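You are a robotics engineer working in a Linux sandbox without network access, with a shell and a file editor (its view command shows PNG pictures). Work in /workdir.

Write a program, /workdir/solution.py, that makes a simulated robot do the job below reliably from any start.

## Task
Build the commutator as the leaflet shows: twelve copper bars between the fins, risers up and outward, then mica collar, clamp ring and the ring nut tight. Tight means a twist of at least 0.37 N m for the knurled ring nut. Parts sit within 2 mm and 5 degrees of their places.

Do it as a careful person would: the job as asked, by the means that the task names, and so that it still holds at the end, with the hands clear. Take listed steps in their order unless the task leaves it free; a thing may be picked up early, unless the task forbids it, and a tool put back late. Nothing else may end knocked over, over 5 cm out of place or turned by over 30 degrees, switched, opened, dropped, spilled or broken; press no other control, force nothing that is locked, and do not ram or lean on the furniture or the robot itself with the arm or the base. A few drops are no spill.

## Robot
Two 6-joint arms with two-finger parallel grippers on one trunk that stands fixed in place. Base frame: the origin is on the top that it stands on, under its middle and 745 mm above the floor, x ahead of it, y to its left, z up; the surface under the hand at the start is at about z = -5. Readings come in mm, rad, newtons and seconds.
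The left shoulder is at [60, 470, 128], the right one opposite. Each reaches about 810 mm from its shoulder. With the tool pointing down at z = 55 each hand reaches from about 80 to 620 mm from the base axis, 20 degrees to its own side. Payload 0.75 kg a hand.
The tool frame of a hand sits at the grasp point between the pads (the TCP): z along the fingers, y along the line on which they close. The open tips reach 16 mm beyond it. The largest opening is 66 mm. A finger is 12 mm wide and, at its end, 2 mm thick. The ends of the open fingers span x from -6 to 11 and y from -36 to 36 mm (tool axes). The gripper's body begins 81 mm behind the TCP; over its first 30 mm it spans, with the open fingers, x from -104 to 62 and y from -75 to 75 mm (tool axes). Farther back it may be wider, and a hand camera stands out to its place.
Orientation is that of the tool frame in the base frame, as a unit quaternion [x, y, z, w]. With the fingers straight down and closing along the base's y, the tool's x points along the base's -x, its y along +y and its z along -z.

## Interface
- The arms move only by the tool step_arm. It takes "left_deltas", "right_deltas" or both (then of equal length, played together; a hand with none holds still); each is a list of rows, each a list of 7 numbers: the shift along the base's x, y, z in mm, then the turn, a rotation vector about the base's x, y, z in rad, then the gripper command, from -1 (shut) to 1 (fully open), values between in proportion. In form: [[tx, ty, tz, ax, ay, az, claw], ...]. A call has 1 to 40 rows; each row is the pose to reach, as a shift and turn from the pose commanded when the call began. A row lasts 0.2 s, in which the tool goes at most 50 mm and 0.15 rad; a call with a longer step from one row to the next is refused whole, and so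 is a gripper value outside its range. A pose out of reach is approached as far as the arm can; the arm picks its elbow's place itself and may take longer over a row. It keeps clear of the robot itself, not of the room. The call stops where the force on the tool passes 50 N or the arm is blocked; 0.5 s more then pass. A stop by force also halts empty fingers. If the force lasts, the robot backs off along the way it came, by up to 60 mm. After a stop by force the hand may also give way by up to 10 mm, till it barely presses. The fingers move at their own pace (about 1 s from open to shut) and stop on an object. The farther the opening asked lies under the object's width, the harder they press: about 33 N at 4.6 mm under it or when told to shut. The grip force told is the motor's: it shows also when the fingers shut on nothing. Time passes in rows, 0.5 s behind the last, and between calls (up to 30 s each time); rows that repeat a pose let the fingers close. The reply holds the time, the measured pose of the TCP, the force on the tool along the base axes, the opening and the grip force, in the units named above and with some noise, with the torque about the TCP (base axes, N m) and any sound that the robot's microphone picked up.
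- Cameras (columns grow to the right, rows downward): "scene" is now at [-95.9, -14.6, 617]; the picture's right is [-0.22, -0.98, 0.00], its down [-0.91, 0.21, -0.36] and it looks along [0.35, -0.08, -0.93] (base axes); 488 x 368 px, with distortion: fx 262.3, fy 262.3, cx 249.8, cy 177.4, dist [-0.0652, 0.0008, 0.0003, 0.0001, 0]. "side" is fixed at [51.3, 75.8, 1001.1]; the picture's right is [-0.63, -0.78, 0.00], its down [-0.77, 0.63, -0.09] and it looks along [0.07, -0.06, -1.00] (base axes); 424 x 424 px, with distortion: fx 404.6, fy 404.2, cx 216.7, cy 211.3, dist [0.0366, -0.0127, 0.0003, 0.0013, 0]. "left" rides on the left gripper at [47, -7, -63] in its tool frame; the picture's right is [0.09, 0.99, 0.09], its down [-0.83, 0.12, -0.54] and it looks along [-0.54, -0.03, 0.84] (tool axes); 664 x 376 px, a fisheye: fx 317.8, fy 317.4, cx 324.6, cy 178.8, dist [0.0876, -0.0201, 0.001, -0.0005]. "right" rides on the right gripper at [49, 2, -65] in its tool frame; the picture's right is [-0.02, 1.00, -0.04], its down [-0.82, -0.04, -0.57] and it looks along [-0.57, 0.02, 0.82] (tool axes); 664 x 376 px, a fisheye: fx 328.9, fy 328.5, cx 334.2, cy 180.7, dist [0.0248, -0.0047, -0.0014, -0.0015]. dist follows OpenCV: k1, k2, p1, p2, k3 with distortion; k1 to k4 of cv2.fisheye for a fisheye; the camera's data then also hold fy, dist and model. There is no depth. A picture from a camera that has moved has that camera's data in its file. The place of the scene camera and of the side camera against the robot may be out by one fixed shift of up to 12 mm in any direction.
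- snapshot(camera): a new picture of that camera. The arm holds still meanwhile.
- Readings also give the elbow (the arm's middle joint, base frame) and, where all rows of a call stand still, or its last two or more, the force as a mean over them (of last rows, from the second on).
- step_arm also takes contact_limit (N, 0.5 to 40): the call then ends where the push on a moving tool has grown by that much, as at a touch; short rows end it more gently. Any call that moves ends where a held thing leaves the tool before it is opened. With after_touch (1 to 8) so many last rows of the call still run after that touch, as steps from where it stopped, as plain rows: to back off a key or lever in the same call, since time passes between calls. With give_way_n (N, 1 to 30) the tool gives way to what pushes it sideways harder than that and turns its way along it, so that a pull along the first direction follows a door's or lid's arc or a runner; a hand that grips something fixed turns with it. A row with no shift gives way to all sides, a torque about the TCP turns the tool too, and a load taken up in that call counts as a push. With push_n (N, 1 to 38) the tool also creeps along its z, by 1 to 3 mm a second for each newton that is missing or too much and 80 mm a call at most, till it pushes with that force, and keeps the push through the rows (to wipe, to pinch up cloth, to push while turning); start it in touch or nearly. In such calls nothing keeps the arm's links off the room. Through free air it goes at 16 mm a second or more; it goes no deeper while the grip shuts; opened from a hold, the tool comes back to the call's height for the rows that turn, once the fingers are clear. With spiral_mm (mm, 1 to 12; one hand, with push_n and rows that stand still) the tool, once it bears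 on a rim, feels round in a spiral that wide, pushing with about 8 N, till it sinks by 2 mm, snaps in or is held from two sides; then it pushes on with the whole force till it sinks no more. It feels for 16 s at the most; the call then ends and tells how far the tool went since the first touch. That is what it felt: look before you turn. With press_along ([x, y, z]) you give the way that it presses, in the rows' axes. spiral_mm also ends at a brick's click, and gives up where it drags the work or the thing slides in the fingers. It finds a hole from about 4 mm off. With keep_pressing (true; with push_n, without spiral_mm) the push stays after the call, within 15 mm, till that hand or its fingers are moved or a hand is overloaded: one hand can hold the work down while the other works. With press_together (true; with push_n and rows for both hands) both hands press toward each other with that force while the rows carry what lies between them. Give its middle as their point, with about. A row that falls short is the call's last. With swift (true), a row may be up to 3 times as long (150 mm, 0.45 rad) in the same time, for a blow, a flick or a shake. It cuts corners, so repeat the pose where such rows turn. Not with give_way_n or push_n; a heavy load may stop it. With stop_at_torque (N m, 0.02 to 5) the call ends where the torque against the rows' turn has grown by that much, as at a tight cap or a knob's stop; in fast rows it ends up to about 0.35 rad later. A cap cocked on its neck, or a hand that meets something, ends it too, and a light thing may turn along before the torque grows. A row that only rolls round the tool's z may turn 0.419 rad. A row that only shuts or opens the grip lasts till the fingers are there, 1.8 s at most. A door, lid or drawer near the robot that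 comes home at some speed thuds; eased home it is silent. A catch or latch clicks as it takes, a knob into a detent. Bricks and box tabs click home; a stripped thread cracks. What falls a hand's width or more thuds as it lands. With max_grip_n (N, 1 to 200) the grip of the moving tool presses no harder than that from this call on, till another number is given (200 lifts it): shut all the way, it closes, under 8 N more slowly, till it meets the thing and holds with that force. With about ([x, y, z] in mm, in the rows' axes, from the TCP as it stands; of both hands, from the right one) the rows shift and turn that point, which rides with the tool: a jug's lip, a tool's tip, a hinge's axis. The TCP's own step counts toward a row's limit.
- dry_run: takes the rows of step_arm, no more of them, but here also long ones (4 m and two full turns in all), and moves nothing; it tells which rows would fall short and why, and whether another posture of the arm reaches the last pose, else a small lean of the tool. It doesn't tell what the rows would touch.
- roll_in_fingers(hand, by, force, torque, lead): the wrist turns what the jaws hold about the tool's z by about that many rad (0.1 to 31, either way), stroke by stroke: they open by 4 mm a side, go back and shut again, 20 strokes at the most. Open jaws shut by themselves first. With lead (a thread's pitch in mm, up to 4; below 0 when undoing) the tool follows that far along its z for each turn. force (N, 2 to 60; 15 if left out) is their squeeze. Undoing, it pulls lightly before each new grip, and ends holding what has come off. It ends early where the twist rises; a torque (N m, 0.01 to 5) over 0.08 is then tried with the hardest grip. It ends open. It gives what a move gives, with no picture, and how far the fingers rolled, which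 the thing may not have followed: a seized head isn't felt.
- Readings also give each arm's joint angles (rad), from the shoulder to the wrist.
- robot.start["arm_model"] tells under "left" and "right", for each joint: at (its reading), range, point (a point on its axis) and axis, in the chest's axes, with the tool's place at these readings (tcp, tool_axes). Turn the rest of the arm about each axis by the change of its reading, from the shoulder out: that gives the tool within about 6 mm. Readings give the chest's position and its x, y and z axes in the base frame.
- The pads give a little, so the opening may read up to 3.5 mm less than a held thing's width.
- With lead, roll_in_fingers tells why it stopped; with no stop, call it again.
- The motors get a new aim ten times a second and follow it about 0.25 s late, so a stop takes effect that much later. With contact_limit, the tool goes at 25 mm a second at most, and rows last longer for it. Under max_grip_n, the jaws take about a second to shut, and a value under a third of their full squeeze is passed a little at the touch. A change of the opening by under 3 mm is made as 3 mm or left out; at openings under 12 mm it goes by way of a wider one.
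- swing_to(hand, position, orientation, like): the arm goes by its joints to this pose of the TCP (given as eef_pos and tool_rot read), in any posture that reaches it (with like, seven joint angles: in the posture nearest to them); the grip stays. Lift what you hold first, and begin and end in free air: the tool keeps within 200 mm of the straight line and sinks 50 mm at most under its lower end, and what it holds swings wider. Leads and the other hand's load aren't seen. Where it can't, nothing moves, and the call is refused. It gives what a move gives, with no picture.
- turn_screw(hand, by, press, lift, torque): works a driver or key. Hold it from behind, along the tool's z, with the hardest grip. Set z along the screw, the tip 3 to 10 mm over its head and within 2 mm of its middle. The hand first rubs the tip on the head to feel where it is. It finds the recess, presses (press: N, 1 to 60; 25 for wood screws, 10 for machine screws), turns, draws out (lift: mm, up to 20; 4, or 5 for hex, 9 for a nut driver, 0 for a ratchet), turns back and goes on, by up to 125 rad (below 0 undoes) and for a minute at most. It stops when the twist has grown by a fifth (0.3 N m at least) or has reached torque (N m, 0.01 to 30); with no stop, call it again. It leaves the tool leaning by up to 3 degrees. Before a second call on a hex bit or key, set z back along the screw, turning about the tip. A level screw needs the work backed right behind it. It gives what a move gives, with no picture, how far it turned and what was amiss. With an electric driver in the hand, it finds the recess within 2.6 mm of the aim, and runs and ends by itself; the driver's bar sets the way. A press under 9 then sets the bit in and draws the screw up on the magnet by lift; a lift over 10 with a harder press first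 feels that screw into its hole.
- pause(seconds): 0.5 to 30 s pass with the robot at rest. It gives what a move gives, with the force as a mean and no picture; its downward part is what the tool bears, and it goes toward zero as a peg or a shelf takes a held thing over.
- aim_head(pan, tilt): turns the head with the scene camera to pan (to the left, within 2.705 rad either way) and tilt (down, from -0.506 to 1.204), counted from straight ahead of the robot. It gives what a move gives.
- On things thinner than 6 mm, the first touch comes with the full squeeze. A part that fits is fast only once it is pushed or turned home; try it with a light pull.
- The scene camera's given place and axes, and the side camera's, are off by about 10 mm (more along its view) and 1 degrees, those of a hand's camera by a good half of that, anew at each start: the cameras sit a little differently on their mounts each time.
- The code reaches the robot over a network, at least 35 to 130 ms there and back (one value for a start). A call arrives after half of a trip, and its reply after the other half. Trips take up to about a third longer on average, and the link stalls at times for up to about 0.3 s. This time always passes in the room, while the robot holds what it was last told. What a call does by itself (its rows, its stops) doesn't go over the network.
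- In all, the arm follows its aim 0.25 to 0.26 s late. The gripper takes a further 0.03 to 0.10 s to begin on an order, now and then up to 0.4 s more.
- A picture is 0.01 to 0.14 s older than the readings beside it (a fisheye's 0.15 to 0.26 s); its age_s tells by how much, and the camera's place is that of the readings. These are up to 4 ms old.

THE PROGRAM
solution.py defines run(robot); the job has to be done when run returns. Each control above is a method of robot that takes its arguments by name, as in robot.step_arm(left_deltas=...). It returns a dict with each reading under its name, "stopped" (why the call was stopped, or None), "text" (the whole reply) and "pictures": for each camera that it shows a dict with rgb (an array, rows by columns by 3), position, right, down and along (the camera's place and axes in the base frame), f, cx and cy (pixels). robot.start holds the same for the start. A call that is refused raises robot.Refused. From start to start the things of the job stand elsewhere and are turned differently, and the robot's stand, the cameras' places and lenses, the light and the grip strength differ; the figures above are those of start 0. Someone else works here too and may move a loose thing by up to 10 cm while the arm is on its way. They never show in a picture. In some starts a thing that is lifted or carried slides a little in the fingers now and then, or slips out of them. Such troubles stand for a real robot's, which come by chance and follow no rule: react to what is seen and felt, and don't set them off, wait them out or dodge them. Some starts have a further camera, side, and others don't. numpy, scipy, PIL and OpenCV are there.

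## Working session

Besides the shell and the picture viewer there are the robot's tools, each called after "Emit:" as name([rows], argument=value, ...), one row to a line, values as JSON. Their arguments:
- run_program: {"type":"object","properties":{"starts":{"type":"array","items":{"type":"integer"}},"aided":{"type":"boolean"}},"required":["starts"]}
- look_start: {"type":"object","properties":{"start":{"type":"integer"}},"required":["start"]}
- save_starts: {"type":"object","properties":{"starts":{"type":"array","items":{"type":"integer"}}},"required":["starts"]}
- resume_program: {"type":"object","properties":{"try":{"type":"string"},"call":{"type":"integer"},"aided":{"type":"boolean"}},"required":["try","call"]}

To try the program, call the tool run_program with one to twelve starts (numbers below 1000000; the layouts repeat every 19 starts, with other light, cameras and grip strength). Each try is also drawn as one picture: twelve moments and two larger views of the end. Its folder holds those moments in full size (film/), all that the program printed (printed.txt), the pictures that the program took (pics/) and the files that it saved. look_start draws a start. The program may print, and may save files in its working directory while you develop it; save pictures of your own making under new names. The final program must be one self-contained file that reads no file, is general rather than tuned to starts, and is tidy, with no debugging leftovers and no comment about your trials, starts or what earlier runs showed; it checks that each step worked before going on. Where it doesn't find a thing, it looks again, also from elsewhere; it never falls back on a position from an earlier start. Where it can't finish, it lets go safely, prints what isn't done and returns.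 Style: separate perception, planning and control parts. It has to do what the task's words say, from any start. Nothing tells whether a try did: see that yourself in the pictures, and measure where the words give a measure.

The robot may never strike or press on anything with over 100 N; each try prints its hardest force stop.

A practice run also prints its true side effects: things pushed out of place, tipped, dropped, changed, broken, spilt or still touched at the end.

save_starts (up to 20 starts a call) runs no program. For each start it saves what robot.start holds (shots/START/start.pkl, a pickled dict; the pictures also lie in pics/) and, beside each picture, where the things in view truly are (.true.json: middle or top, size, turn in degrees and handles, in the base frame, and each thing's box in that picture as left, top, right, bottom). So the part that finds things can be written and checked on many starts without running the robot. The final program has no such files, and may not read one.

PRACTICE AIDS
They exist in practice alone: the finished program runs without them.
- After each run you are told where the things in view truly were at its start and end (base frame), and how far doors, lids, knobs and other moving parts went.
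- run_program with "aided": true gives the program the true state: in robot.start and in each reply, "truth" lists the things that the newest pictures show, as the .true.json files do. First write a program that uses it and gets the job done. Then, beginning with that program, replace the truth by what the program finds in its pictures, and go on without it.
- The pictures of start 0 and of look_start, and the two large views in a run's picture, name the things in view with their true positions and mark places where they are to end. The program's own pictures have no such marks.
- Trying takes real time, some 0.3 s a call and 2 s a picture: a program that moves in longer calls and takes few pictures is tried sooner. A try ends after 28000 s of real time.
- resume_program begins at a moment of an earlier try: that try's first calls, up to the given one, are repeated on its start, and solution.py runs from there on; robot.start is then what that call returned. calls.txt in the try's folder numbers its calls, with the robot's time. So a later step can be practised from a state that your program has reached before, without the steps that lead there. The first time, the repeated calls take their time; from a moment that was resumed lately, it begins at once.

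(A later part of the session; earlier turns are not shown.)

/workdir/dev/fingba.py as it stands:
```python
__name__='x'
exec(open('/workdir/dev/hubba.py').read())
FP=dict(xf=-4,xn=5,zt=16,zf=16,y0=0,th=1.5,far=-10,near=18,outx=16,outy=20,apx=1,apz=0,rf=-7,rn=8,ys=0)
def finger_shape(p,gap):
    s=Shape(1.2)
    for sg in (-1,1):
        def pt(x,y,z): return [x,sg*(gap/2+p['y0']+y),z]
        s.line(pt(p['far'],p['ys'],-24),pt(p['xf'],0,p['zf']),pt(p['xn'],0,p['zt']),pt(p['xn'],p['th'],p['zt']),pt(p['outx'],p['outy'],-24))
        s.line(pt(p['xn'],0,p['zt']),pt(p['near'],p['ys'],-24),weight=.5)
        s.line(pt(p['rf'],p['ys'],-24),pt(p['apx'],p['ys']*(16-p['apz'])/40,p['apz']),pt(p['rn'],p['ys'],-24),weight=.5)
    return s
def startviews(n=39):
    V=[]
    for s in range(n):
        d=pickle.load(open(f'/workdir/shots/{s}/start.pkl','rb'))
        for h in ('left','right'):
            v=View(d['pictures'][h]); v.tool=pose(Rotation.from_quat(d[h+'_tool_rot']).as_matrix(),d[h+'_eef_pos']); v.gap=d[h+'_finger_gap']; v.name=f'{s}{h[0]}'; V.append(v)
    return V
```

```bash
cd /workdir && ls -la . src dev runs && cat src/a_geometry.py src/b_shapes.py
```

```text
.:
total 48
drwxr-xr-x  9 agent agent 4096 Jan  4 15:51 .
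drwxr-xr-x 22 root  root  4096 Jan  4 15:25 ..
drwxr-xr-x  2 agent agent 4096 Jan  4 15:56 dev
drwxr-xr-x  2 agent agent 4096 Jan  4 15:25 pics
drwxr-xr-x  7 agent agent 4096 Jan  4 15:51 runs
drwxr-xr-x 41 agent agent 4096 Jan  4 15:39 shots
-rw-r--r--  1 agent agent 4413 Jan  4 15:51 solution.py
drwxr-xr-x  2 agent agent 4096 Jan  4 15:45 src
drwxr-xr-x  3 agent agent 4096 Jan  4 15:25 start0
drwxr-xr-x  2 agent agent 4096 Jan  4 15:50 tmp

dev:
total 80
drwxr-xr-x 2 agent agent 4096 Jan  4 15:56 .
drwxr-xr-x 9 agent agent 4096 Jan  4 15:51 ..
-rw-r--r-- 1 agent agent 2909 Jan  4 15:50 barba.py
-rw-r--r-- 1 agent agent 3714 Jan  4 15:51 base.py
-rw-r--r-- 1 agent agent  764 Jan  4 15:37 crop.py
-rw-r--r-- 1 agent agent 1339 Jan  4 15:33 e1.py
-rw-r--r-- 1 agent agent 2199 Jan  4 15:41 e2.py
-rw-r--r-- 1 agent agent  699 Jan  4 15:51 e3.py
-rw-r--r-- 1 agent agent  974 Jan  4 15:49 fingba.py
-rw-r--r-- 1 agent agent 3999 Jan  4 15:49 fingba2.py
-rw-r--r-- 1 agent agent 2016 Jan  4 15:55 fric.py
-rw-r--r-- 1 agent agent 4240 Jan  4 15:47 hubba.py
-rw-r--r-- 1 agent agent  845 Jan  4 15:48 hubba2.py
-rw-r--r-- 1 agent agent 1516 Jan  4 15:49 hubba3.py
-rw-r--r-- 1 agent agent 1531 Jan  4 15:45 lib.py
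-rw-r--r-- 1 agent agent  522 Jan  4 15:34 mont.py
-rw-r--r-- 1 agent agent 1063 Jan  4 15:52 plot.py
-rw-r--r-- 1 agent agent 1463 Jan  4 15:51 ringba.py
-rw-r--r-- 1 agent agent 2274 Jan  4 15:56 sag.py

runs:
total 28
drwxr-xr-x 7 agent agent 4096 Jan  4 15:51 .
drwxr-xr-x 9 agent agent 4096 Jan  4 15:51 ..
drwxr-xr-x 4 agent agent 4096 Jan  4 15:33 002_start0
drwxr-xr-x 4 agent agent 4096 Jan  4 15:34 003_start0
drwxr-xr-x 4 agent agent 4096 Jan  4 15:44 005_start6
drwxr-xr-x 4 agent agent 4096 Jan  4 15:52 006_start6
drwxr-xr-x 4 agent agent 4096 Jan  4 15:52 006_start7

src:
total 28
drwxr-xr-x 2 agent agent  4096 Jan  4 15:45 .
drwxr-xr-x 9 agent agent  4096 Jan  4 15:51 ..
-rw-r--r-- 1 agent agent  2062 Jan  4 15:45 a_geometry.py
-rw-r--r-- 1 agent agent  4066 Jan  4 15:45 b_shapes.py
-rw-r--r-- 1 agent agent 10324 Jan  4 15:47 d_fit.py
"""Builds the commutator: twelve bars, the mica collar, the clamp ring and the ring nut.

Lengths are in mm, angles in rad, and a pose is a 4 x 4 matrix.
"""
import itertools

import cv2
import numpy as np
from scipy.spatial import ConvexHull
from scipy.spatial.transform import Rotation

# ======================================================================================
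# Geometry
# ======================================================================================

DEG = np.pi / 180
X, Y, Z = np.eye(3)
DOWN = np.diag([-1.0, 1.0, -1.0, 1.0])


def pose(rotation=None, position=(0, 0, 0)):
    result = np.eye(4)
    if rotation is not None:
        result[:3, :3] = rotation
    result[:3, 3] = position
    return result


def shift(x=0.0, y=0.0, z=0.0):
    return pose(position=(x, y, z))


def rotation(vector):
    return cv2.Rodrigues(np.asarray(vector, float))[0]


def turn(axis, angle):
    return pose(rotation(axis * angle))


def rotation_vector(matrix):
    return Rotation.from_matrix(matrix[:3, :3]).as_rotvec()


def inverse(frame):
    return pose(frame[:3, :3].T, -frame[:3, :3].T @ frame[:3, 3])


def apply(frame, points):
    return np.asarray(points, float) @ frame[:3, :3].T + frame[:3, 3]


def moved(frame, twist):
    """The frame shifted by twist[:3] and turned about its own origin by twist[3:]."""
    return pose(rotation(twist[3:6]) @ frame[:3, :3], frame[:3, 3] + twist[:3])


def difference(goal, frame):
    """The twist that moves frame to goal."""
    return np.r_[goal[:3, 3] - frame[:3, 3], rotation_vector(goal[:3, :3] @ frame[:3, :3].T)]


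def heading(frame):
    return np.arctan2(frame[1, 0], frame[0, 0])


def lean(frame):
    return np.arccos(np.clip(frame[2, 2], -1, 1))


def upright(frame):
    return shift(*frame[:3, 3]) @ turn(Z, heading(frame))


def wrapped(angle, period=2 * np.pi):
    return (angle + period / 2) % period - period / 2


def length(vectors):
    return np.linalg.norm(vectors, axis=-1)


def unit(vectors):
    return vectors / np.maximum(length(vectors)[..., None], 1e-12)


# ======================================================================================
# Perception: shapes
# ======================================================================================


class Shape:
    """The edges that a thing shows, and the solids with which it hides what is behind it."""

    def __init__(self, spacing=1.5):
        self.spacing = spacing
        self.points = np.zeros((0, 3))
        self.tangents = np.zeros((0, 3))
        self.weights = np.zeros(0)
        self.walls = []
        self.hulls = []
        self.tubes = []

    def add(self, points, tangents, weight):
        self.points = np.vstack([self.points, points])
        self.tangents = np.vstack([self.tangents, np.broadcast_to(tangents, points.shape)])
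        self.weights = np.r_[self.weights, np.full(len(points), weight)]

    def count(self, extent):
        return max(2, int(round(extent / self.spacing)))

    def line(self, *corners, weight=1.0):
        for a, b in zip(np.array(corners[:-1], float), np.array(corners[1:], float)):
            n = self.count(length(b - a))
            self.add(a + np.outer((np.arange(n) + 0.75) / (n + 0.5), b - a), unit(b - a), weight)

    def circle(self, radius, z, weight=1.0, centre=(0, 0), start=0.0, span=2 * np.pi):
        n = self.count(radius * span)
        angles = start + span * (np.arange(n) + 0.5) / n
        c, s = np.cos(angles), np.sin(angles)
        points = np.c_[centre[0] + radius * c, centre[1] + radius * s, np.full(n, z)]
        self.add(points, np.c_[-s, c, 0 * c], weight)

    def wall(self, radius, z0, z1):
        n = self.count(z1 - z0)
        self.walls.append((radius, z0 + (z1 - z0) * (np.arange(n) + 0.5) / n))

    def hull(self, corners):
        self.hulls.append(np.unique(ConvexHull(corners).equations.round(5), axis=0))

    def tube(self, inner, outer, z0, z1):
        self.tubes.append((inner, outer, z0, z1))

    def outline(self, eye):
        """Points, tangents and weights of all edges, with the round walls' limbs as seen from eye."""
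        points, tangents, weights = [self.points], [self.tangents], [self.weights]
        distance, bearing = np.hypot(*eye[:2]), np.arctan2(eye[1], eye[0])
        for (radius, heights), side in itertools.product(self.walls, (-1, 1)):
            angle = bearing + side * np.arccos(min(radius / distance, 1))
            points.append(np.outer(heights, Z) + [radius * np.cos(angle), radius * np.sin(angle), 0])
            tangents.append(np.tile(Z, (len(heights), 1)))
            weights.append(np.full(len(heights), float(distance > 1.2 * radius)))
        return np.vstack(points), np.vstack(tangents), np.concatenate(weights)

    def hides(self, eye, points, margin=-0.2):
        """Which points lie behind the solids, grown by margin, as seen from eye."""
        hidden = np.zeros(len(points), bool)
        way = eye - points + 1e-9
        for planes in self.hulls:
            height = points @ planes[:, :3].T + planes[:, 3] - margin
            rate = way @ planes[:, :3].T
            crossing = -height / rate
            enter = np.where(rate < 0, crossing, 0).max(1, initial=0)
            leave = np.where(rate > 0, crossing, 1).min(1, initial=1)
            hidden |= enter < leave
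        a = (way[:, :2] ** 2).sum(1)
        b = (way[:, :2] * points[:, :2]).sum(1) / a
        c = (points[:, :2] ** 2).sum(1) / a

        def chord(radius):
            half = np.sqrt(np.maximum(b * b - c + radius ** 2 / a, 0))
            return -b - half, -b + half

        for inner, outer, z0, z1 in self.tubes:
            ends = (np.array([[z0 - margin], [z1 + margin]]) - points[:, 2]) / way[:, 2]
            enter, leave = chord(outer + margin)
            enter = np.maximum(np.maximum(enter, ends.min(0)), 0)
            leave = np.minimum(np.minimum(leave, ends.max(0)), 1)
            blocked = enter < leave
            if inner > 0:
                first, last = chord(inner - margin)
                blocked &= (enter < first) | (leave > last)
            hidden |= blocked
        return hidden
```

```bash
cd /workdir && cat src/d_fit.py && cat dev/lib.py dev/base.py
```

```text
# ======================================================================================
# Perception: pictures, and fitting shapes to them
# ======================================================================================


class View:
    """One picture with its lens. Poses of things are given in the camera's frame."""

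    BINS = 8

    def __init__(self, picture):
        self.focal = np.array([picture["f"], picture.get("fy", picture["f"])])
        self.centre = np.array([picture["cx"], picture["cy"]])
        self.dist = np.asarray(picture.get("dist", np.zeros(5)), float)
        self.fisheye = picture.get("model") == "fisheye"
        axes = Rotation.from_matrix(np.c_[picture["right"], picture["down"], picture["along"]])
        self.given = pose(axes.as_matrix(), picture["position"])
        self.pose = self.given
        self.rgb = cv2.GaussianBlur(np.asarray(picture["rgb"], np.float32), (0, 0), 0.7)
        self.size = np.array(self.rgb.shape[1::-1])
        self.tones = np.log(self.rgb + 0.5 * np.median(self.rgb) + 10).astype(np.float32)
        self._edge_maps = None

    def project(self, points):
        radial = np.maximum(np.hypot(points[:, 0], points[:, 1]), 1e-9)
        angle = np.arctan2(radial, points[:, 2])
        k = self.dist
        if self.fisheye:
            a2 = np.minimum(angle, 1.3) ** 2
            stretch = angle * (1 + a2 * (k[0] + a2 * (k[1] + a2 * (k[2] + a2 * k[3]))))
        else:
            r2 = np.tan(np.minimum(angle, 1.0)) ** 2
            stretch = np.tan(np.minimum(angle, 1.4)) * (1 + r2 * (k[0] + r2 * (k[1] + r2 * k[4])))
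        return points[:, :2] * (stretch / radial)[:, None] * self.focal + self.centre

    def rays(self, pixels):
        flat = ((np.asarray(pixels, float) - self.centre) / self.focal).reshape(-1, 1, 2)
        undistort = cv2.fisheye.undistortPoints if self.fisheye else cv2.undistortPoints
        flat = undistort(flat, np.eye(3), self.dist).reshape(-1, 2)
        return unit(np.c_[flat, np.ones(len(flat))])

    def inside(self, pixels, border=3):
        return np.all((pixels > border) & (pixels < self.size - 1 - border), axis=-1)

    @staticmethod
    def sample(image, pixels):
        pixels = np.asarray(pixels, np.float32)
        return cv2.remap(image, pixels[..., 0], pixels[..., 1], cv2.INTER_LINEAR,
                         borderMode=cv2.BORDER_REPLICATE)

    def unhidden(self, points, blockers):
        """Which points are in the picture and behind none of the (shape, pose, margin) blockers."""
        seen = self.inside(self.project(points)) & (points[:, 2] > 5)
        for shape, frame, margin in blockers:
            back = inverse(frame)
            seen[seen] = ~shape.hides(back[:3, 3], apply(back, points[seen]), margin)
        return seen

    def edges(self, shape, frame, blockers=()):
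        """Indices, points, pixels, normals and weights of the edges in sight."""
        eye = inverse(frame)[:3, 3]
        own, tangents, weights = shape.outline(eye)
        index = np.flatnonzero((weights > 0) & ~shape.hides(eye, own))
        index = index[self.unhidden(apply(frame, own[index]), blockers)]
        points = apply(frame, own[index])
        pixels = self.project(points)
        along = (self.project(points + 0.1 * tangents[index] @ frame[:3, :3].T) - pixels) / 0.1
        crowding = np.minimum(length(along) * shape.spacing / 3, 1)
        return index, points, pixels, unit(along)[:, ::-1] * [1, -1], weights[index] * crowding

    def steps(self, pixels, normals, reach):
        """Offsets and strengths of the colour steps along each normal."""
        offsets = np.arange(-reach - 1.0, reach + 1.1, 0.5)
        line = pixels[:, None] + normals[:, None] * offsets[None, :, None]
        across = (normals[:, ::-1] * [1.2, -1.2])[:, None]
        profile = sum(self.sample(self.tones, line + k * across) for k in (-1, 0, 1)) / 3
        slope = length(profile[:, 2:] - profile[:, :-2])
        before, here, after = slope[:, :-2], slope[:, 1:-1], slope[:, 2:]
        peak = (here > before) & (here >= after)
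        fine = 0.25 * (after - before) / np.maximum(2 * here - before - after, 1e-9)
        strength = np.where(peak, here ** 2 / (here ** 2 + 0.04 ** 2), 0)
        return offsets[2:-2] + np.where(peak, fine, 0), strength

    def sensitivity(self, points, normals):
        """Pixels along each normal for a mm of each point's travel along the camera's axes."""
        pixels = self.project(points)
        return np.stack([((self.project(points + 0.01 * axis) - pixels) * normals).sum(1) / 0.01
                         for axis in (X, Y, Z)], 1)

    def edge_maps(self):
        """For each direction, how clearly an edge with that normal runs through each pixel."""
        if self._edge_maps is None:
            smooth = cv2.GaussianBlur(self.tones, (0, 0), 0.7)
            gx, gy = (cv2.Sobel(smooth, -1, *order) / 8 for order in ((1, 0), (0, 1)))
            xx, yy, xy = (gx * gx).sum(2), (gy * gy).sum(2), (gx * gy).sum(2)
            self._edge_maps = []
            for angle in np.arange(self.BINS) * 2 * np.pi / self.BINS:
                aligned = np.maximum((xx - yy) * np.cos(angle) + 2 * xy * np.sin(angle), 0)
                clear = (aligned / (xx + yy + 0.03 ** 2)).astype(np.float32) ** 2
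                self._edge_maps.append(cv2.GaussianBlur(clear, (0, 0), 1.2)
                                       - 0.7 * cv2.GaussianBlur(clear, (0, 0), 5))
        return self._edge_maps


class Fit:
    """A shape's pose in the camera's frame, the share of its edges that the picture bears out,
    how much edge was in sight, and how well each of its own six directions is known."""

    def __init__(self, frame, score=0.0, sight=0.0, information=None):
        self.frame, self.score, self.sight = frame, score, sight
        self.information = np.zeros((6, 6)) if information is None else information


def stepped(frame, twist):
    """The frame moved by a twist that is given in its own axes."""
    return frame @ pose(rotation(twist[3:6]), twist[:3])


def attraction(offsets, strength, expected, width):
    """For each edge sample, where the steps near its expected offset pull it, and how firmly."""
    pull = strength * np.exp(-0.5 * ((offsets - expected[:, None]) / width) ** 2)
    total = pull.sum(1)
    return (pull * offsets).sum(1) / np.maximum(total, 1e-9), total / (total + 0.25), pull.max(1)


def refine(view, shape, start, doubt, blockers=(), prior=None, widths=(3.0, 1.5, 0.9)):
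    """Draws the shape's edges onto the picture's. doubt: how far off the prior pose may be."""
    prior = start if prior is None else prior
    stiffness = np.diag(1 / np.asarray(doubt, float) ** 2)
    fit = Fit(start)
    for width in widths:
        frame = fit.frame
        _, points, pixels, normals, weights = view.edges(shape, frame, blockers)
        if len(points) < 12:
            return Fit(start)
        offsets, strength = view.steps(pixels, normals, np.ceil(3 * width))
        along = view.sensitivity(points, normals) @ frame[:3, :3]
        jacobian = np.c_[along, np.cross(apply(inverse(frame), points), along)]
        back = difference(inverse(frame) @ prior, np.eye(4))
        twist = np.zeros(6)
        for _ in range(10):
            target, firmness, support = attraction(offsets, strength, jacobian @ twist, width)
            weighted = jacobian.T * (weights * firmness / (2 * width) ** 2)
            twist = np.linalg.solve(weighted @ jacobian + stiffness, weighted @ target + stiffness @ back)
        fit = Fit(stepped(frame, twist), weights @ support / weights.sum(), weights.sum(), weighted @ jacobian)
    return fit


def grid(*spans):
    """All combinations of steps along several (direction, half extent, step) spans."""
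    points = np.zeros((1, 3))
    for direction, extent, step in spans:
        count = int(extent / step)
        points = (points[:, None] + np.outer(np.arange(-count, count + 1) * step, direction)).reshape(-1, 3)
    return points


def sweep(view, shape, frame, travels, blockers=(), samples=160):
    """How well the shape's edges lie on the picture's after each of the travels."""
    _, points, pixels, normals, weights = view.edges(shape, frame, blockers)
    if len(points) < 12:
        return np.zeros(len(travels))
    chosen = np.searchsorted(np.cumsum(weights), (np.arange(samples) + 0.5) / samples * weights.sum())
    chosen, repeats = np.unique(chosen, return_counts=True)
    points, pixels, normals = points[chosen], pixels[chosen], normals[chosen]
    bins = np.round(np.arctan2(normals[:, 1], normals[:, 0]) / np.pi * View.BINS).astype(int) % View.BINS
    rates = np.stack([view.project(points + axis / 2) - view.project(points - axis / 2) for axis in (X, Y, Z)], 1)
    places = travels.astype(np.float32) @ rates.astype(np.float32) + pixels[:, None].astype(np.float32)
    total = np.zeros(len(travels))
    for k in np.unique(bins):
        total += repeats[bins == k] @ cv2.remap(view.edge_maps()[k], places[bins == k], None, cv2.INTER_NEAREST)
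    return total / samples


def locate(view, shape, expected, doubt, blockers=(), keep=4):
    """Finds a shape within about twice the doubt of its expected pose."""
    distance = length(expected[:3, 3])
    ray = expected[:3, 3] / distance
    side = unit(np.cross(ray, Y))
    pixel = distance / view.focal[0]
    radius = length(shape.points[:, :2]).mean()
    spread = 2 * max(doubt[:3])
    step = max(2 * pixel, spread / 30)
    across = grid((side, spread, step), (np.cross(ray, side), spread, step))
    candidates = []
    for spin in grid((Z, min(2 * doubt[5], np.pi), 4 * pixel / radius)):
        for depth in grid((ray, spread, 4 * pixel * distance / radius)):
            frame = shift(*depth) @ expected @ pose(rotation(spin))
            scores = sweep(view, shape, frame, across, blockers)
            strain = (((across + depth) @ expected[:3, :3] / (np.array(doubt[:3]) + 4 * pixel)) ** 2).sum(1)
            scores -= 0.002 * strain
            candidates.append((scores.max(), shift(*across[scores.argmax()]) @ frame))
    starts = [frame for _, frame in sorted(candidates, key=lambda c: -c[0])[:keep]]
    fits = [refine(view, shape, frame, doubt, blockers, expected) for frame in starts]
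    return max(fits, key=lambda fit: fit.score * fit.sight / (fit.sight + 10))


import glob,pickle,numpy as np,cv2,json,time
np.set_printoptions(suppress=True,linewidth=200,precision=3)
for f in sorted(glob.glob('/workdir/src/*.py')): exec(compile(open(f).read(),f,'exec'))
def snaps(run):
    out=[]
    for k,r in pickle.load(open(glob.glob(f'/workdir/runs/{run}*/log.pkl')[0],'rb')):
        if k=='snap':
            v=View(list(r['pictures'].values())[0]); v.r=r; v.tag=r['tag']; v.side=r['side']; v.raw=list(r['pictures'].values())[0]['rgb']; out.append(v)
    return out
def draw(v,items,sc=2,crop=None,blockers=(),text=None,gamma=0.7):
    im=((np.asarray(getattr(v,'raw',v.rgb))[...,::-1]/255.)**gamma*255).astype(np.uint8)
    im=cv2.resize(im,None,fx=sc,fy=sc,interpolation=cv2.INTER_CUBIC)
    allp=[]
    for n,(sh,fr) in enumerate(items):
        px=v.edges(sh,fr,blockers)[2]; allp.append(px)
        for p in px: cv2.circle(im,tuple(np.round(((p+0.5)*sc-0.5)*16).astype(int)),12 if sc>1.5 else 6,[(0,255,0),(255,255,0),(0,255,255),(255,0,255)][n%4],-1,cv2.LINE_AA,4)
    if crop:
        c=(allp[0].min(0)+allp[0].max(0))/2*sc if len(allp) and len(allp[0]) else v.centre*sc
        im=cv2.getRectSubPix(im,crop,tuple(float(round(x))+.5 for x in c))
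    if v.fisheye: im=np.ascontiguousarray(im[::-1,::-1])
    if text: cv2.putText(im,text,(4,16),0,0.5,(0,255,255),1)
    return im
def sheet(ims,cols,out='/workdir/tmp/a.png'):
    ims=list(ims)
    while len(ims)%cols: ims.append(np.zeros_like(ims[0]))
    cv2.imwrite(out,np.vstack([np.hstack(ims[i:i+cols]) for i in range(0,len(ims),cols)]))
import numpy as np, pickle, os, sys, json
from scipy.spatial.transform import Rotation as Rot
np.set_printoptions(suppress=True,linewidth=200)
def Rz(a): return Rot.from_rotvec([0,0,a]).as_matrix()
def Ry(a): return Rot.from_rotvec([0,a,0]).as_matrix()
def Rx(a): return Rot.from_rotvec([a,0,0]).as_matrix()
DOWN=np.diag([-1.,1,-1])
LOG=[];VERB=0
class Kin:
    def __init__(s,m,chest):
        s.at=np.array(m['at']); s.rng=np.array(m['range']); s.pt=np.array(m['point'])+chest; s.ax=np.array(m['axis'])
        s.tcp=np.array(m['tcp'])+chest; s.R0=np.array(m['tool_axes']).T
        s.J=[0,1,3,4,5,6]
    def fk(s,q,full=False):
        R=np.eye(3); t=np.zeros(3); P=[];A=[]
        for j in s.J:
            P.append(R@s.pt[j]+t); A.append(R@s.ax[j])
            Q=Rot.from_rotvec(s.ax[j]*(q[j]-s.at[j])).as_matrix()
            t=R@(s.pt[j]-Q@s.pt[j])+t; R=R@Q
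        p=R@s.tcp+t
        if full: return p,R@s.R0,np.array(P),np.array(A)
        return p,R@s.R0
    def ik(s,p,R,q0):
        q=np.array(q0,float)
        for i in range(60):
            pp,RR,P,A=s.fk(q,True)
            e=np.r_[p-pp,200*Rot.from_matrix(R@RR.T).as_rotvec()]
            if np.linalg.norm(e)<0.05: return q
            Jm=np.vstack([np.cross(A,pp-P).T,200*A.T])
            dq=np.linalg.solve(Jm.T@Jm+10*np.eye(6),Jm.T@e)
            dq*=min(1,0.3/np.abs(dq).max())
            q[s.J]+=dq; q=np.clip(q,s.rng[:,0],s.rng[:,1])
        return None
STD=("left_mean","right_mean",'time_s','left_eef','left_tool','left_wrist','left_torque','left_finger','left_grip','left_joint ','left_elbow','right_eef','right_tool','right_wrist','right_torque','right_finger','right_grip','right_joint ','right_elbow','chest','head','left joints allow','right joints allow')
def extra(r): return [l for l in r['text'].split('\n') if not l.startswith(STD)]
class Arm:
    def __init__(s,robot,side,model=None):
        s.robot,s.side=robot,side
        s.take(robot.start)
        s.cp,s.cR=s.p.copy(),s.R.copy()
        s.grip=1.0
        s.kin=Kin(robot.start['arm_model'][side],np.array(robot.start['chest position']))
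    def take(s,r):
        s.r=r
        s.p=np.array(r[s.side+'_eef_pos'],float); s.R=Rot.from_quat(r[s.side+'_tool_rot']).as_matrix()
        s.q=np.array(r[s.side+'_joint angles']); s.F=np.array(r[s.side+'_wrist_force']); s.gap=r[s.side+'_finger_gap']
    def go(s,p,R=None,grip=None,step=30,rstep=0.14,hold=0,**kw):
        p=np.array(p,float)
        R=s.cR if R is None else R
        if grip is not None: s.grip=grip
        d=p-s.cp; w=Rot.from_matrix(R@s.cR.T).as_rotvec()
        n=int(max(1,np.ceil(np.linalg.norm(d)/step),np.ceil(np.linalg.norm(w)/rstep)))
        q=s.q
        for k in range(1,n+1):
            q=s.kin.ik(s.cp+d*k/n,Rot.from_rotvec(w*k/n).as_matrix()@s.cR,q)
            if q is None or q[3]<0.35:
                print('UNREACHABLE',p); return None
        rows=[[*(d*k/n),*(w*k/n),s.grip] for k in range(1,n+1)]
        rows+= [rows[-1]]*hold
        r=s.robot.step_arm(**{s.side+'_deltas':[[float(x) for x in row] for row in rows]},**kw)
        s.take(r); s.cp,s.cR=p,R
        if extra(r) or r["stopped"] or VERB: print(s.side[0],'go',p.round(1),'err',(s.p-p).round(1),'rot',np.degrees(Rot.from_matrix(s.R@R.T).as_rotvec()).round(1),'F',s.F,'gap',s.gap,'dq',np.degrees(s.q-q)[s.kin.J].round(2),'t',r['time_s'],extra(r))
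        LOG.append(('go',dict(r,cp=p,cR=R,side=s.side)))
        if r['stopped']: s.cp,s.cR=s.p.copy(),s.R.copy()
        return r
    def snap(s,cam=None,tag=''):
        r=s.robot.snapshot(camera=cam or s.side)
        LOG.append(('snap',dict(r,p=s.p,R=s.R,q=s.q,gap=s.gap,side=s.side,tag=tag)))
        return r
def dump():
    pickle.dump(LOG,open('log.pkl','wb'))
```

```bash
cd /workdir && sed -n 1,80p dev/hubba.py && echo ------- && sed -n 1,80p dev/barba.py && echo ------ && sed -n 1,50p dev/fingba2.py && echo ----- && sed -n 1,40p dev/ringba.py
```

```text
exec(open('/workdir/dev/lib.py').read())
P=dict(core=25.5,coretop=36,fin_r=43,fin_t=0.8,fin_z=34,fin_z0=34,cup_in=44.5,cup_out=50,cup_top=12,seam=0.,disc_r=50,plate_z=-10,plate_b=-20,plate=64,corner=10,shaft=11.5,shaft_z=56,thread=11,top=72,bolt=52,washer=7.5,washer_z=-9)
def hub_shape(p):
    s=Shape(2.0)
    s.circle(p['core'],p['coretop']); s.tube(0,p['core'],0,p['coretop'])
    for k in range(12):
        F=turn(Z,(k+.5)*30*DEG); t=p['fin_t']
        for y in (-t,t):
            s.line(*apply(F,[[p['core'],y,p['fin_z0']],[p['fin_r'],y,p['fin_z']],[p['fin_r'],y,10]]))
        s.hull(apply(F,list(itertools.product((20,p['fin_r']),(-t,t),(0,min(p['fin_z'],p['fin_z0']))))))
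    s.circle(p['cup_in'],p['cup_top']); s.circle(p['cup_out'],p['cup_top']); s.circle(p['disc_r'],p['plate_z']); s.circle(p['disc_r'],p['seam'],weight=.3)
    s.circle(p['core'],p.get('floor',0),weight=.5)
    s.wall(p['cup_out'],p['plate_z'],p['cup_top']); s.tube(p['cup_in'],min(p['disc_r'],p['cup_out']),0,p['cup_top']); s.tube(0,p['disc_r'],p['plate_z'],-2)
    s.wall(p['shaft'],p['coretop'],p['shaft_z']); s.wall(p['thread'],p['shaft_z'],p['top']); s.circle(p['shaft'],p['coretop']); s.circle(p['shaft'],p['shaft_z']); s.circle(p['thread'],p['top'])
    s.tube(0,p['shaft'],0,p['shaft_z']); s.tube(0,p['thread'],0,p['top'])
    a,c=p['plate'],p['corner']; cs=[]
    for k in range(4):
        F=turn(Z,k*90*DEG+p.get('pyaw',0))
        for z in (p['plate_z'],p['plate_b']):
            s.line(*apply(F,[[a,c-a,z],[a,a-c,z]]))
            s.circle(c,z,centre=apply(F,[a-c,a-c,0])[:2],start=k*90*DEG,span=90*DEG)
            cs+=list(apply(F,[[a-c+c*np.cos(u),a-c+c*np.sin(u),z] for u in np.linspace(0,np.pi/2,4)]))
        s.circle(p['washer'],p['washer_z'],centre=apply(F,[p['bolt'],p['bolt'],0])[:2])
    s.hull(cs)
    return s
def finger_block(gap):
    s=Shape()
    for sg in (-1,1):
        s.hull([[x,sg*(gap/2+y),z] for x,y,z in [(-6,0,16),(6,0,16),(-6,2,16),(6,2,16),(-20,0,-60),(20,0,-60),(-20,40,-40),(20,40,-40),(20,0,-40),(20,40,-60),(-20,40,-60)]])
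    return s
def fblock(v,m=4):
    return (finger_block(v.r['gap']),inverse(v.given)@pose(v.r['R'],v.r['p']),m)
def bundle(make,P,obs,free,widths=(3,2,1.5,1,1,0.8),sig=3,verbose=True):
    """obs: list of [view, frame, blockers]; frames are updated in place"""
    for width in widths:
        counts=[]; orig=Shape.count
        def rec(self,e): n=orig(self,e); counts.append(n); return n
        Shape.count=rec; sh=make(P); alts=[]
        for k in free:
            it=iter(counts); Shape.count=lambda self,e: next(it)
            alts.append(make(dict(P,**{k:P[k]+0.01})))
        Shape.count=orig
        data=[]
        for v,fr,bl in obs:
            idx,pts,px,nr,w=v.edges(sh,fr,bl); off,st=v.steps(px,nr,np.ceil(3*width))
            al=v.sensitivity(pts,nr)@fr[:3,:3]; eye=inverse(fr)[:3,3]; own=sh.outline(eye)[0][idx]
            Jp=np.stack([((a.outline(eye)[0][idx]-own)*al).sum(1)/0.01 for a in alts],1)
            data.append((np.c_[al,np.cross(own,al),Jp],off,st,w))
        n=len(obs); m=len(free); x=np.zeros(6*n+m)
        for it in range(12):
            H=np.diag(np.r_[np.tile([1/25,1/25,1/25,100,100,100],n),np.full(m,1/sig**2)]); g=np.zeros(len(x)); sc=[]
            for i,(J,off,st,w) in enumerate(data):
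                ii=np.r_[6*i:6*i+6,6*n:6*n+m]
                t,f,su=attraction(off,st,J@x[ii],width); W=J.T*(w*f/width**2)
                H[np.ix_(ii,ii)]+=W@J; g[ii]+=W@t; sc.append(w@su/w.sum())
            x=np.linalg.solve(H,g)
        for i,o in enumerate(obs): o[1]=stepped(o[1],x[6*i:6*i+6])
        for j,k in enumerate(free): P[k]=float(P[k]+x[6*n+j])
    if verbose: print(np.round(sc,2)); print({k:round(v,2) for k,v in P.items()})
if __name__=='__main__':
    V=[v for v in snaps('005') if v.tag=='hub']; del V[12]
    sh=hub_shape(P); obs=[]
    for v in V:
        t=time.time()
        f=locate(v,sh,inverse(v.given)@shift(262,-43,12)@turn(Z,-7*DEG),[12,12,12,.1,.1,.08],[fblock(v)])
        W=v.given@f.frame
        print(v.side,round(f.score,2),W[:3,3].round(1),np.degrees(rotation_vector(W)).round(1),round(time.time()-t,2)); obs.append([v,f.frame,[fblock(v)]])
    sheet([draw(v,[(sh,fr)],1.5,(400,400),bl) for v,fr,bl in obs],5)
-------
__name__='x'
exec(open('/workdir/dev/hubba.py').read())
FP,F=pickle.load(open('/workdir/tmp/fing.pkl','rb'))
def finger_block(gap):
    s=Shape()
    for sg in (-1,1):
        s.hull([[x,sg*(gap/2+y),z] for x,y,z in [(-1.1,0,16),(8.8,0,16),(-1.1,1.6,16),(8.8,1.6,16),(-26,7,-54),(22.5,7,-54),(22.5,32,-54),(-26,32,-54)]])
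    return s
def prep(v):
    v.grip=F['6'+v.side[0]]; v.pose=pose(v.r['R'],v.r['p'])@inverse(v.grip); v.fb=[(finger_block(v.r['gap']),v.grip,0.8)]; return v
BP=dict(h=50,xi=-15.5,xs=-6.5,zs=37,wo=10.7,wi=6.5,rl=11.5,rw=4.5,rz=38,sw=1.2,sx=5,sz=44,bo=0,bs=0,bi=0,low=12.5)
def bar_shape(p):
    s=Shape(1.0); h,xi,xs,zs,wo,wi,rl,rw,rz,sw,sx,sz,lo=[p[k] for k in 'h xi xs zs wo wi rl rw rz sw sx sz low'.split()]
    ws=wo+(wi-wo)*xs/xi; xr=p['bo']*(1-rw/wo)
    for g in (-1,1):
        s.line([xs+p['bs'],0,h],[xs,g*ws,h],[0,g*wo,h],[xr,g*rw,h],[rl,g*rw,h],[rl,g*sw,h],[sx,g*sw,h],[sx,0,h])
        s.line([0,g*wo,h],[0,g*wo,lo]); s.line([xs,g*ws,h],[xs,g*ws,zs],[xi,g*wi,zs],[xi,g*wi,lo]); s.line([xi,g*wi,zs],[xi+p['bi'],0,zs]); s.line([xs,g*ws,zs],[xs+p['bs'],0,zs],weight=.5)
        s.line([rl,g*rw,h],[rl,g*rw,rz],[xr,g*rw,rz]); s.line([rl,g*rw,rz],[rl,0,rz]); s.line([xr,g*rw,h],[xr,g*rw,rz],weight=.5); s.line([rl,g*sw,h],[rl,g*sw,sz],[rl,0,sz],weight=.5)
    s.hull([[x,g*w,z] for x,w in ((0,wo),(xi+max(0,p['bi']),wi)) for g in(-1,1) for z in (0,zs)])
    s.hull([[x,g*w,z] for x,w in ((0,wo),(xs+max(0,p['bs']),ws)) for g in(-1,1) for z in (0,h)])
    s.hull(list(itertools.product((-1,rl),(-rw,rw),(rz,h))))
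    return s
if 1:
    V=[prep(v) for v in snaps('005') if v.tag=='bar']
    T=json.load(open('shots/6/pics/000_scene.true.json'))['things'][:12]
    W=[shift(*b['centre'][:2],-2)@turn(Z,b['yaw']*DEG)@shift(2,0,0) for b in T]
    for rnd in range(2):
        sh=bar_shape(BP); obs=[]
        for v in V:
            C=shift(230,-200,20)@turn(X,-1.6*DEG)@shift(-230,200,-20)@v.pose if v.side=='right' else shift(230,130,20)@turn(X,-2*DEG)@shift(-230,-130,-20)@v.pose
            E=[inverse(C)@w for w in W]; fs={}
            for i,e in enumerate(E):
                if length(e[:3,3])>190 or not v.unhidden(apply(e,[[0,0,45]]),v.fb)[0]: continue
                f=locate(v,sh,e,[5,5,5,.02,.02,.05],v.fb); fs[i]=f
            for i,f in fs.items():
                bl=v.fb+[(sh,g.frame,0.3) for j,g in fs.items() if j!=i]
                f=refine(v,sh,f.frame,[5,5,5,.02,.02,.05],bl,E[i])
                if f.score>0.55 and f.sight>90: obs.append([v,f.frame,bl])
        print(len(obs))
        bundle(bar_shape,BP,obs,[k for k in BP if k not in('h','low','wo','sw')],widths=(3,2,1.5,1,1))
        bundle(bar_shape,BP,obs,[k for k in BP if k not in('h','low','wo')],widths=(.8,.7,.7))
    sh=bar_shape(BP); pickle.dump(BP,open('tmp/bar.pkl','wb'))
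    obs.sort(key=lambda o:length(o[1][:3,3]))
    sheet([draw(v,[(sh,fr)],3,(330,400),bl) for v,fr,bl in obs[:18]],6)
------
exec(open('/workdir/dev/fingba.py').read())
FP=dict(xf=-4,xn=5,zt=16,zf=16,y0=0,th=1.5,far=-10,near=16,outx=16,outy=13,apx=1,apz=0,rf=-5,rn=8,ys=0)
def finger_shape(p,gap,inner=True):
    s=Shape(1.2)
    for sg in (-1,1):
        def pt(x,y,z): return np.array([x,sg*(gap/2+p['y0']+y),z])
        def ext(a,b,k): return a+(b-a)*k
        tf,tn,to=pt(p['xf'],0,p['zf']),pt(p['xn'],0,p['zt']),pt(p['xn'],p['th'],p['zt'])
        s.line(ext(tf,pt(p['far'],p['ys'],-24),1.4),tf); s.line(tf,tn,to,weight=3); s.line(to,ext(to,pt(p['outx'],p['outy'],-24),1.1))
        if inner and gap>20:
            s.line(tn,pt(p['near'],p['ys'],-24),weight=.5)
            s.line(pt(p['rf'],p['ys'],-24),pt(p['apx'],p['ys']*(16-p['apz'])/40,p['apz']),pt(p['rn'],p['ys'],-24),weight=.5)
    return s
if 1:
    V=[v for v in snaps('005') if v.tag=='finger']
    for v in V: v.tool=pose(v.r['R'],v.r['p']); v.gap=v.r['gap']; v.name='6'+v.side[0]
    print([v.gap for v in V])
    V=[v for v in V if v.gap>5]
    V+=startviews()
    cams={}
    for v in V: cams.setdefault(v.name,[]).append(v)
    def init(inner):
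        out={}
        for n,vs in cams.items():
            v=vs[0]; e=inverse(v.given)@v.tool
            f=locate(v,finger_shape(FP,v.gap,inner),e,[9,9,9,.012,.012,.012])
            out[n]=f
        print(np.round([f.score for f in out.values()],2)); return {n:f.frame for n,f in out.items()}
    def ba(F,names,free,widths):
        for width in widths:
            data=[]
            for ci,n in enumerate(names):
                for v in cams[n]:
                    counts=[]; orig=Shape.count
                    def rec(self,e): k=orig(self,e); counts.append(k); return k
                    Shape.count=rec; sh=finger_shape(FP,v.gap); alts=[]
                    for k in free:
                        it=iter(counts); Shape.count=lambda self,e: next(it)
                        alts.append(finger_shape(dict(FP,**{k:FP[k]+0.01}),v.gap))
                    Shape.count=orig; fr=F[n]
                    idx,pts,px,nr,w=v.edges(sh,fr); off,st=v.steps(px,nr,np.ceil(3*width))
                    al=v.sensitivity(pts,nr)@fr[:3,:3]; own=sh.points[idx]
                    Jp=np.stack([((a.points[idx]-own)*al).sum(1)/0.01 for a in alts],1)
                    data.append((ci,np.c_[al,np.cross(own,al),Jp],off,st,w))
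            n=len(names); m=len(free); x=np.zeros(6*n+m)
            for it in range(8):
                pr=np.array([1/25,1/25,1/25,1e4,1e4,1e4])
                H=np.diag(np.r_[np.tile(pr,n),np.full(m,1/9)]); g=np.zeros(len(x)); sc=[]
                for ci,nm in enumerate(names): v=cams[nm][0]; g[6*ci:6*ci+6]=pr*difference(inverse(F[nm])@inverse(v.given)@v.tool,np.eye(4))
                for (i,J,off,st,w) in data:
-----
exec(open('/workdir/dev/barba.py').read().split('if 1:')[0])
def ring_shape(p):
    s=Shape(1.5)
    s.circle(p['bore'],p['h']); s.circle(p['neck'],p['h']); s.circle(p['neck'],p['ft'],weight=.5); s.wall(p['neck'],p['ft'],p['h']); s.circle(p['bore'],p['bz'],weight=.5)
    s.tube(p['bore'],p['neck'],max(0,p['bz']),p['h'])
    if 'flange' in p:
        s.circle(p['flange'],p['fe']); s.circle(p['flange'],p['fb']); s.tube(p['neck']-.5,p['flange'],p['fb'],min(p['fe'],p['ft']))
    return s
ims=[]
for tag,c,p,fixed in (('collar',(351,177),dict(bore=12.8,neck=15.8,h=20,ft=2,fe=2,fb=0,bz=0,flange=36.6),('flange','h')),('ring',(378,-147),dict(bore=16.5,neck=24,h=24,ft=5,fe=4,fb=0,bz=0,flange=36.4),('flange','h')),('nut',(344,-287),dict(bore=12.3,neck=23.3,h=13,ft=0,bz=0),('neck','h'))):
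    V=[prep(v) for v in snaps('005') if v.tag==tag]
    for rnd in range(3):
        obs=[]
        for v in V:
            C=shift(*c,0)@turn(X,-1.6*DEG)@shift(-c[0],-c[1],0)@v.pose; v.C=C
            f=locate(v,ring_shape(p),inverse(C)@shift(*c,-8),[6,6,6,.02,.02,1e-3],v.fb); obs.append([v,f.frame,v.fb])
        bundle(ring_shape,p,obs,[k for k in p if k not in fixed+('fb','fe')],widths=(4,3,2,1.5),verbose=False)
        bundle(ring_shape,p,obs,[k for k in p if k not in fixed],widths=(1.5,1,1,.8),verbose=rnd==2)
    for v,fr,_ in obs: W=v.C@fr; print(W[:3,3],np.degrees(W[:2,2]))
    ims+=[draw(v,[(ring_shape(p),fr)],2,(390,350),bl) for v,fr,bl in obs]
sheet(ims,5)
```

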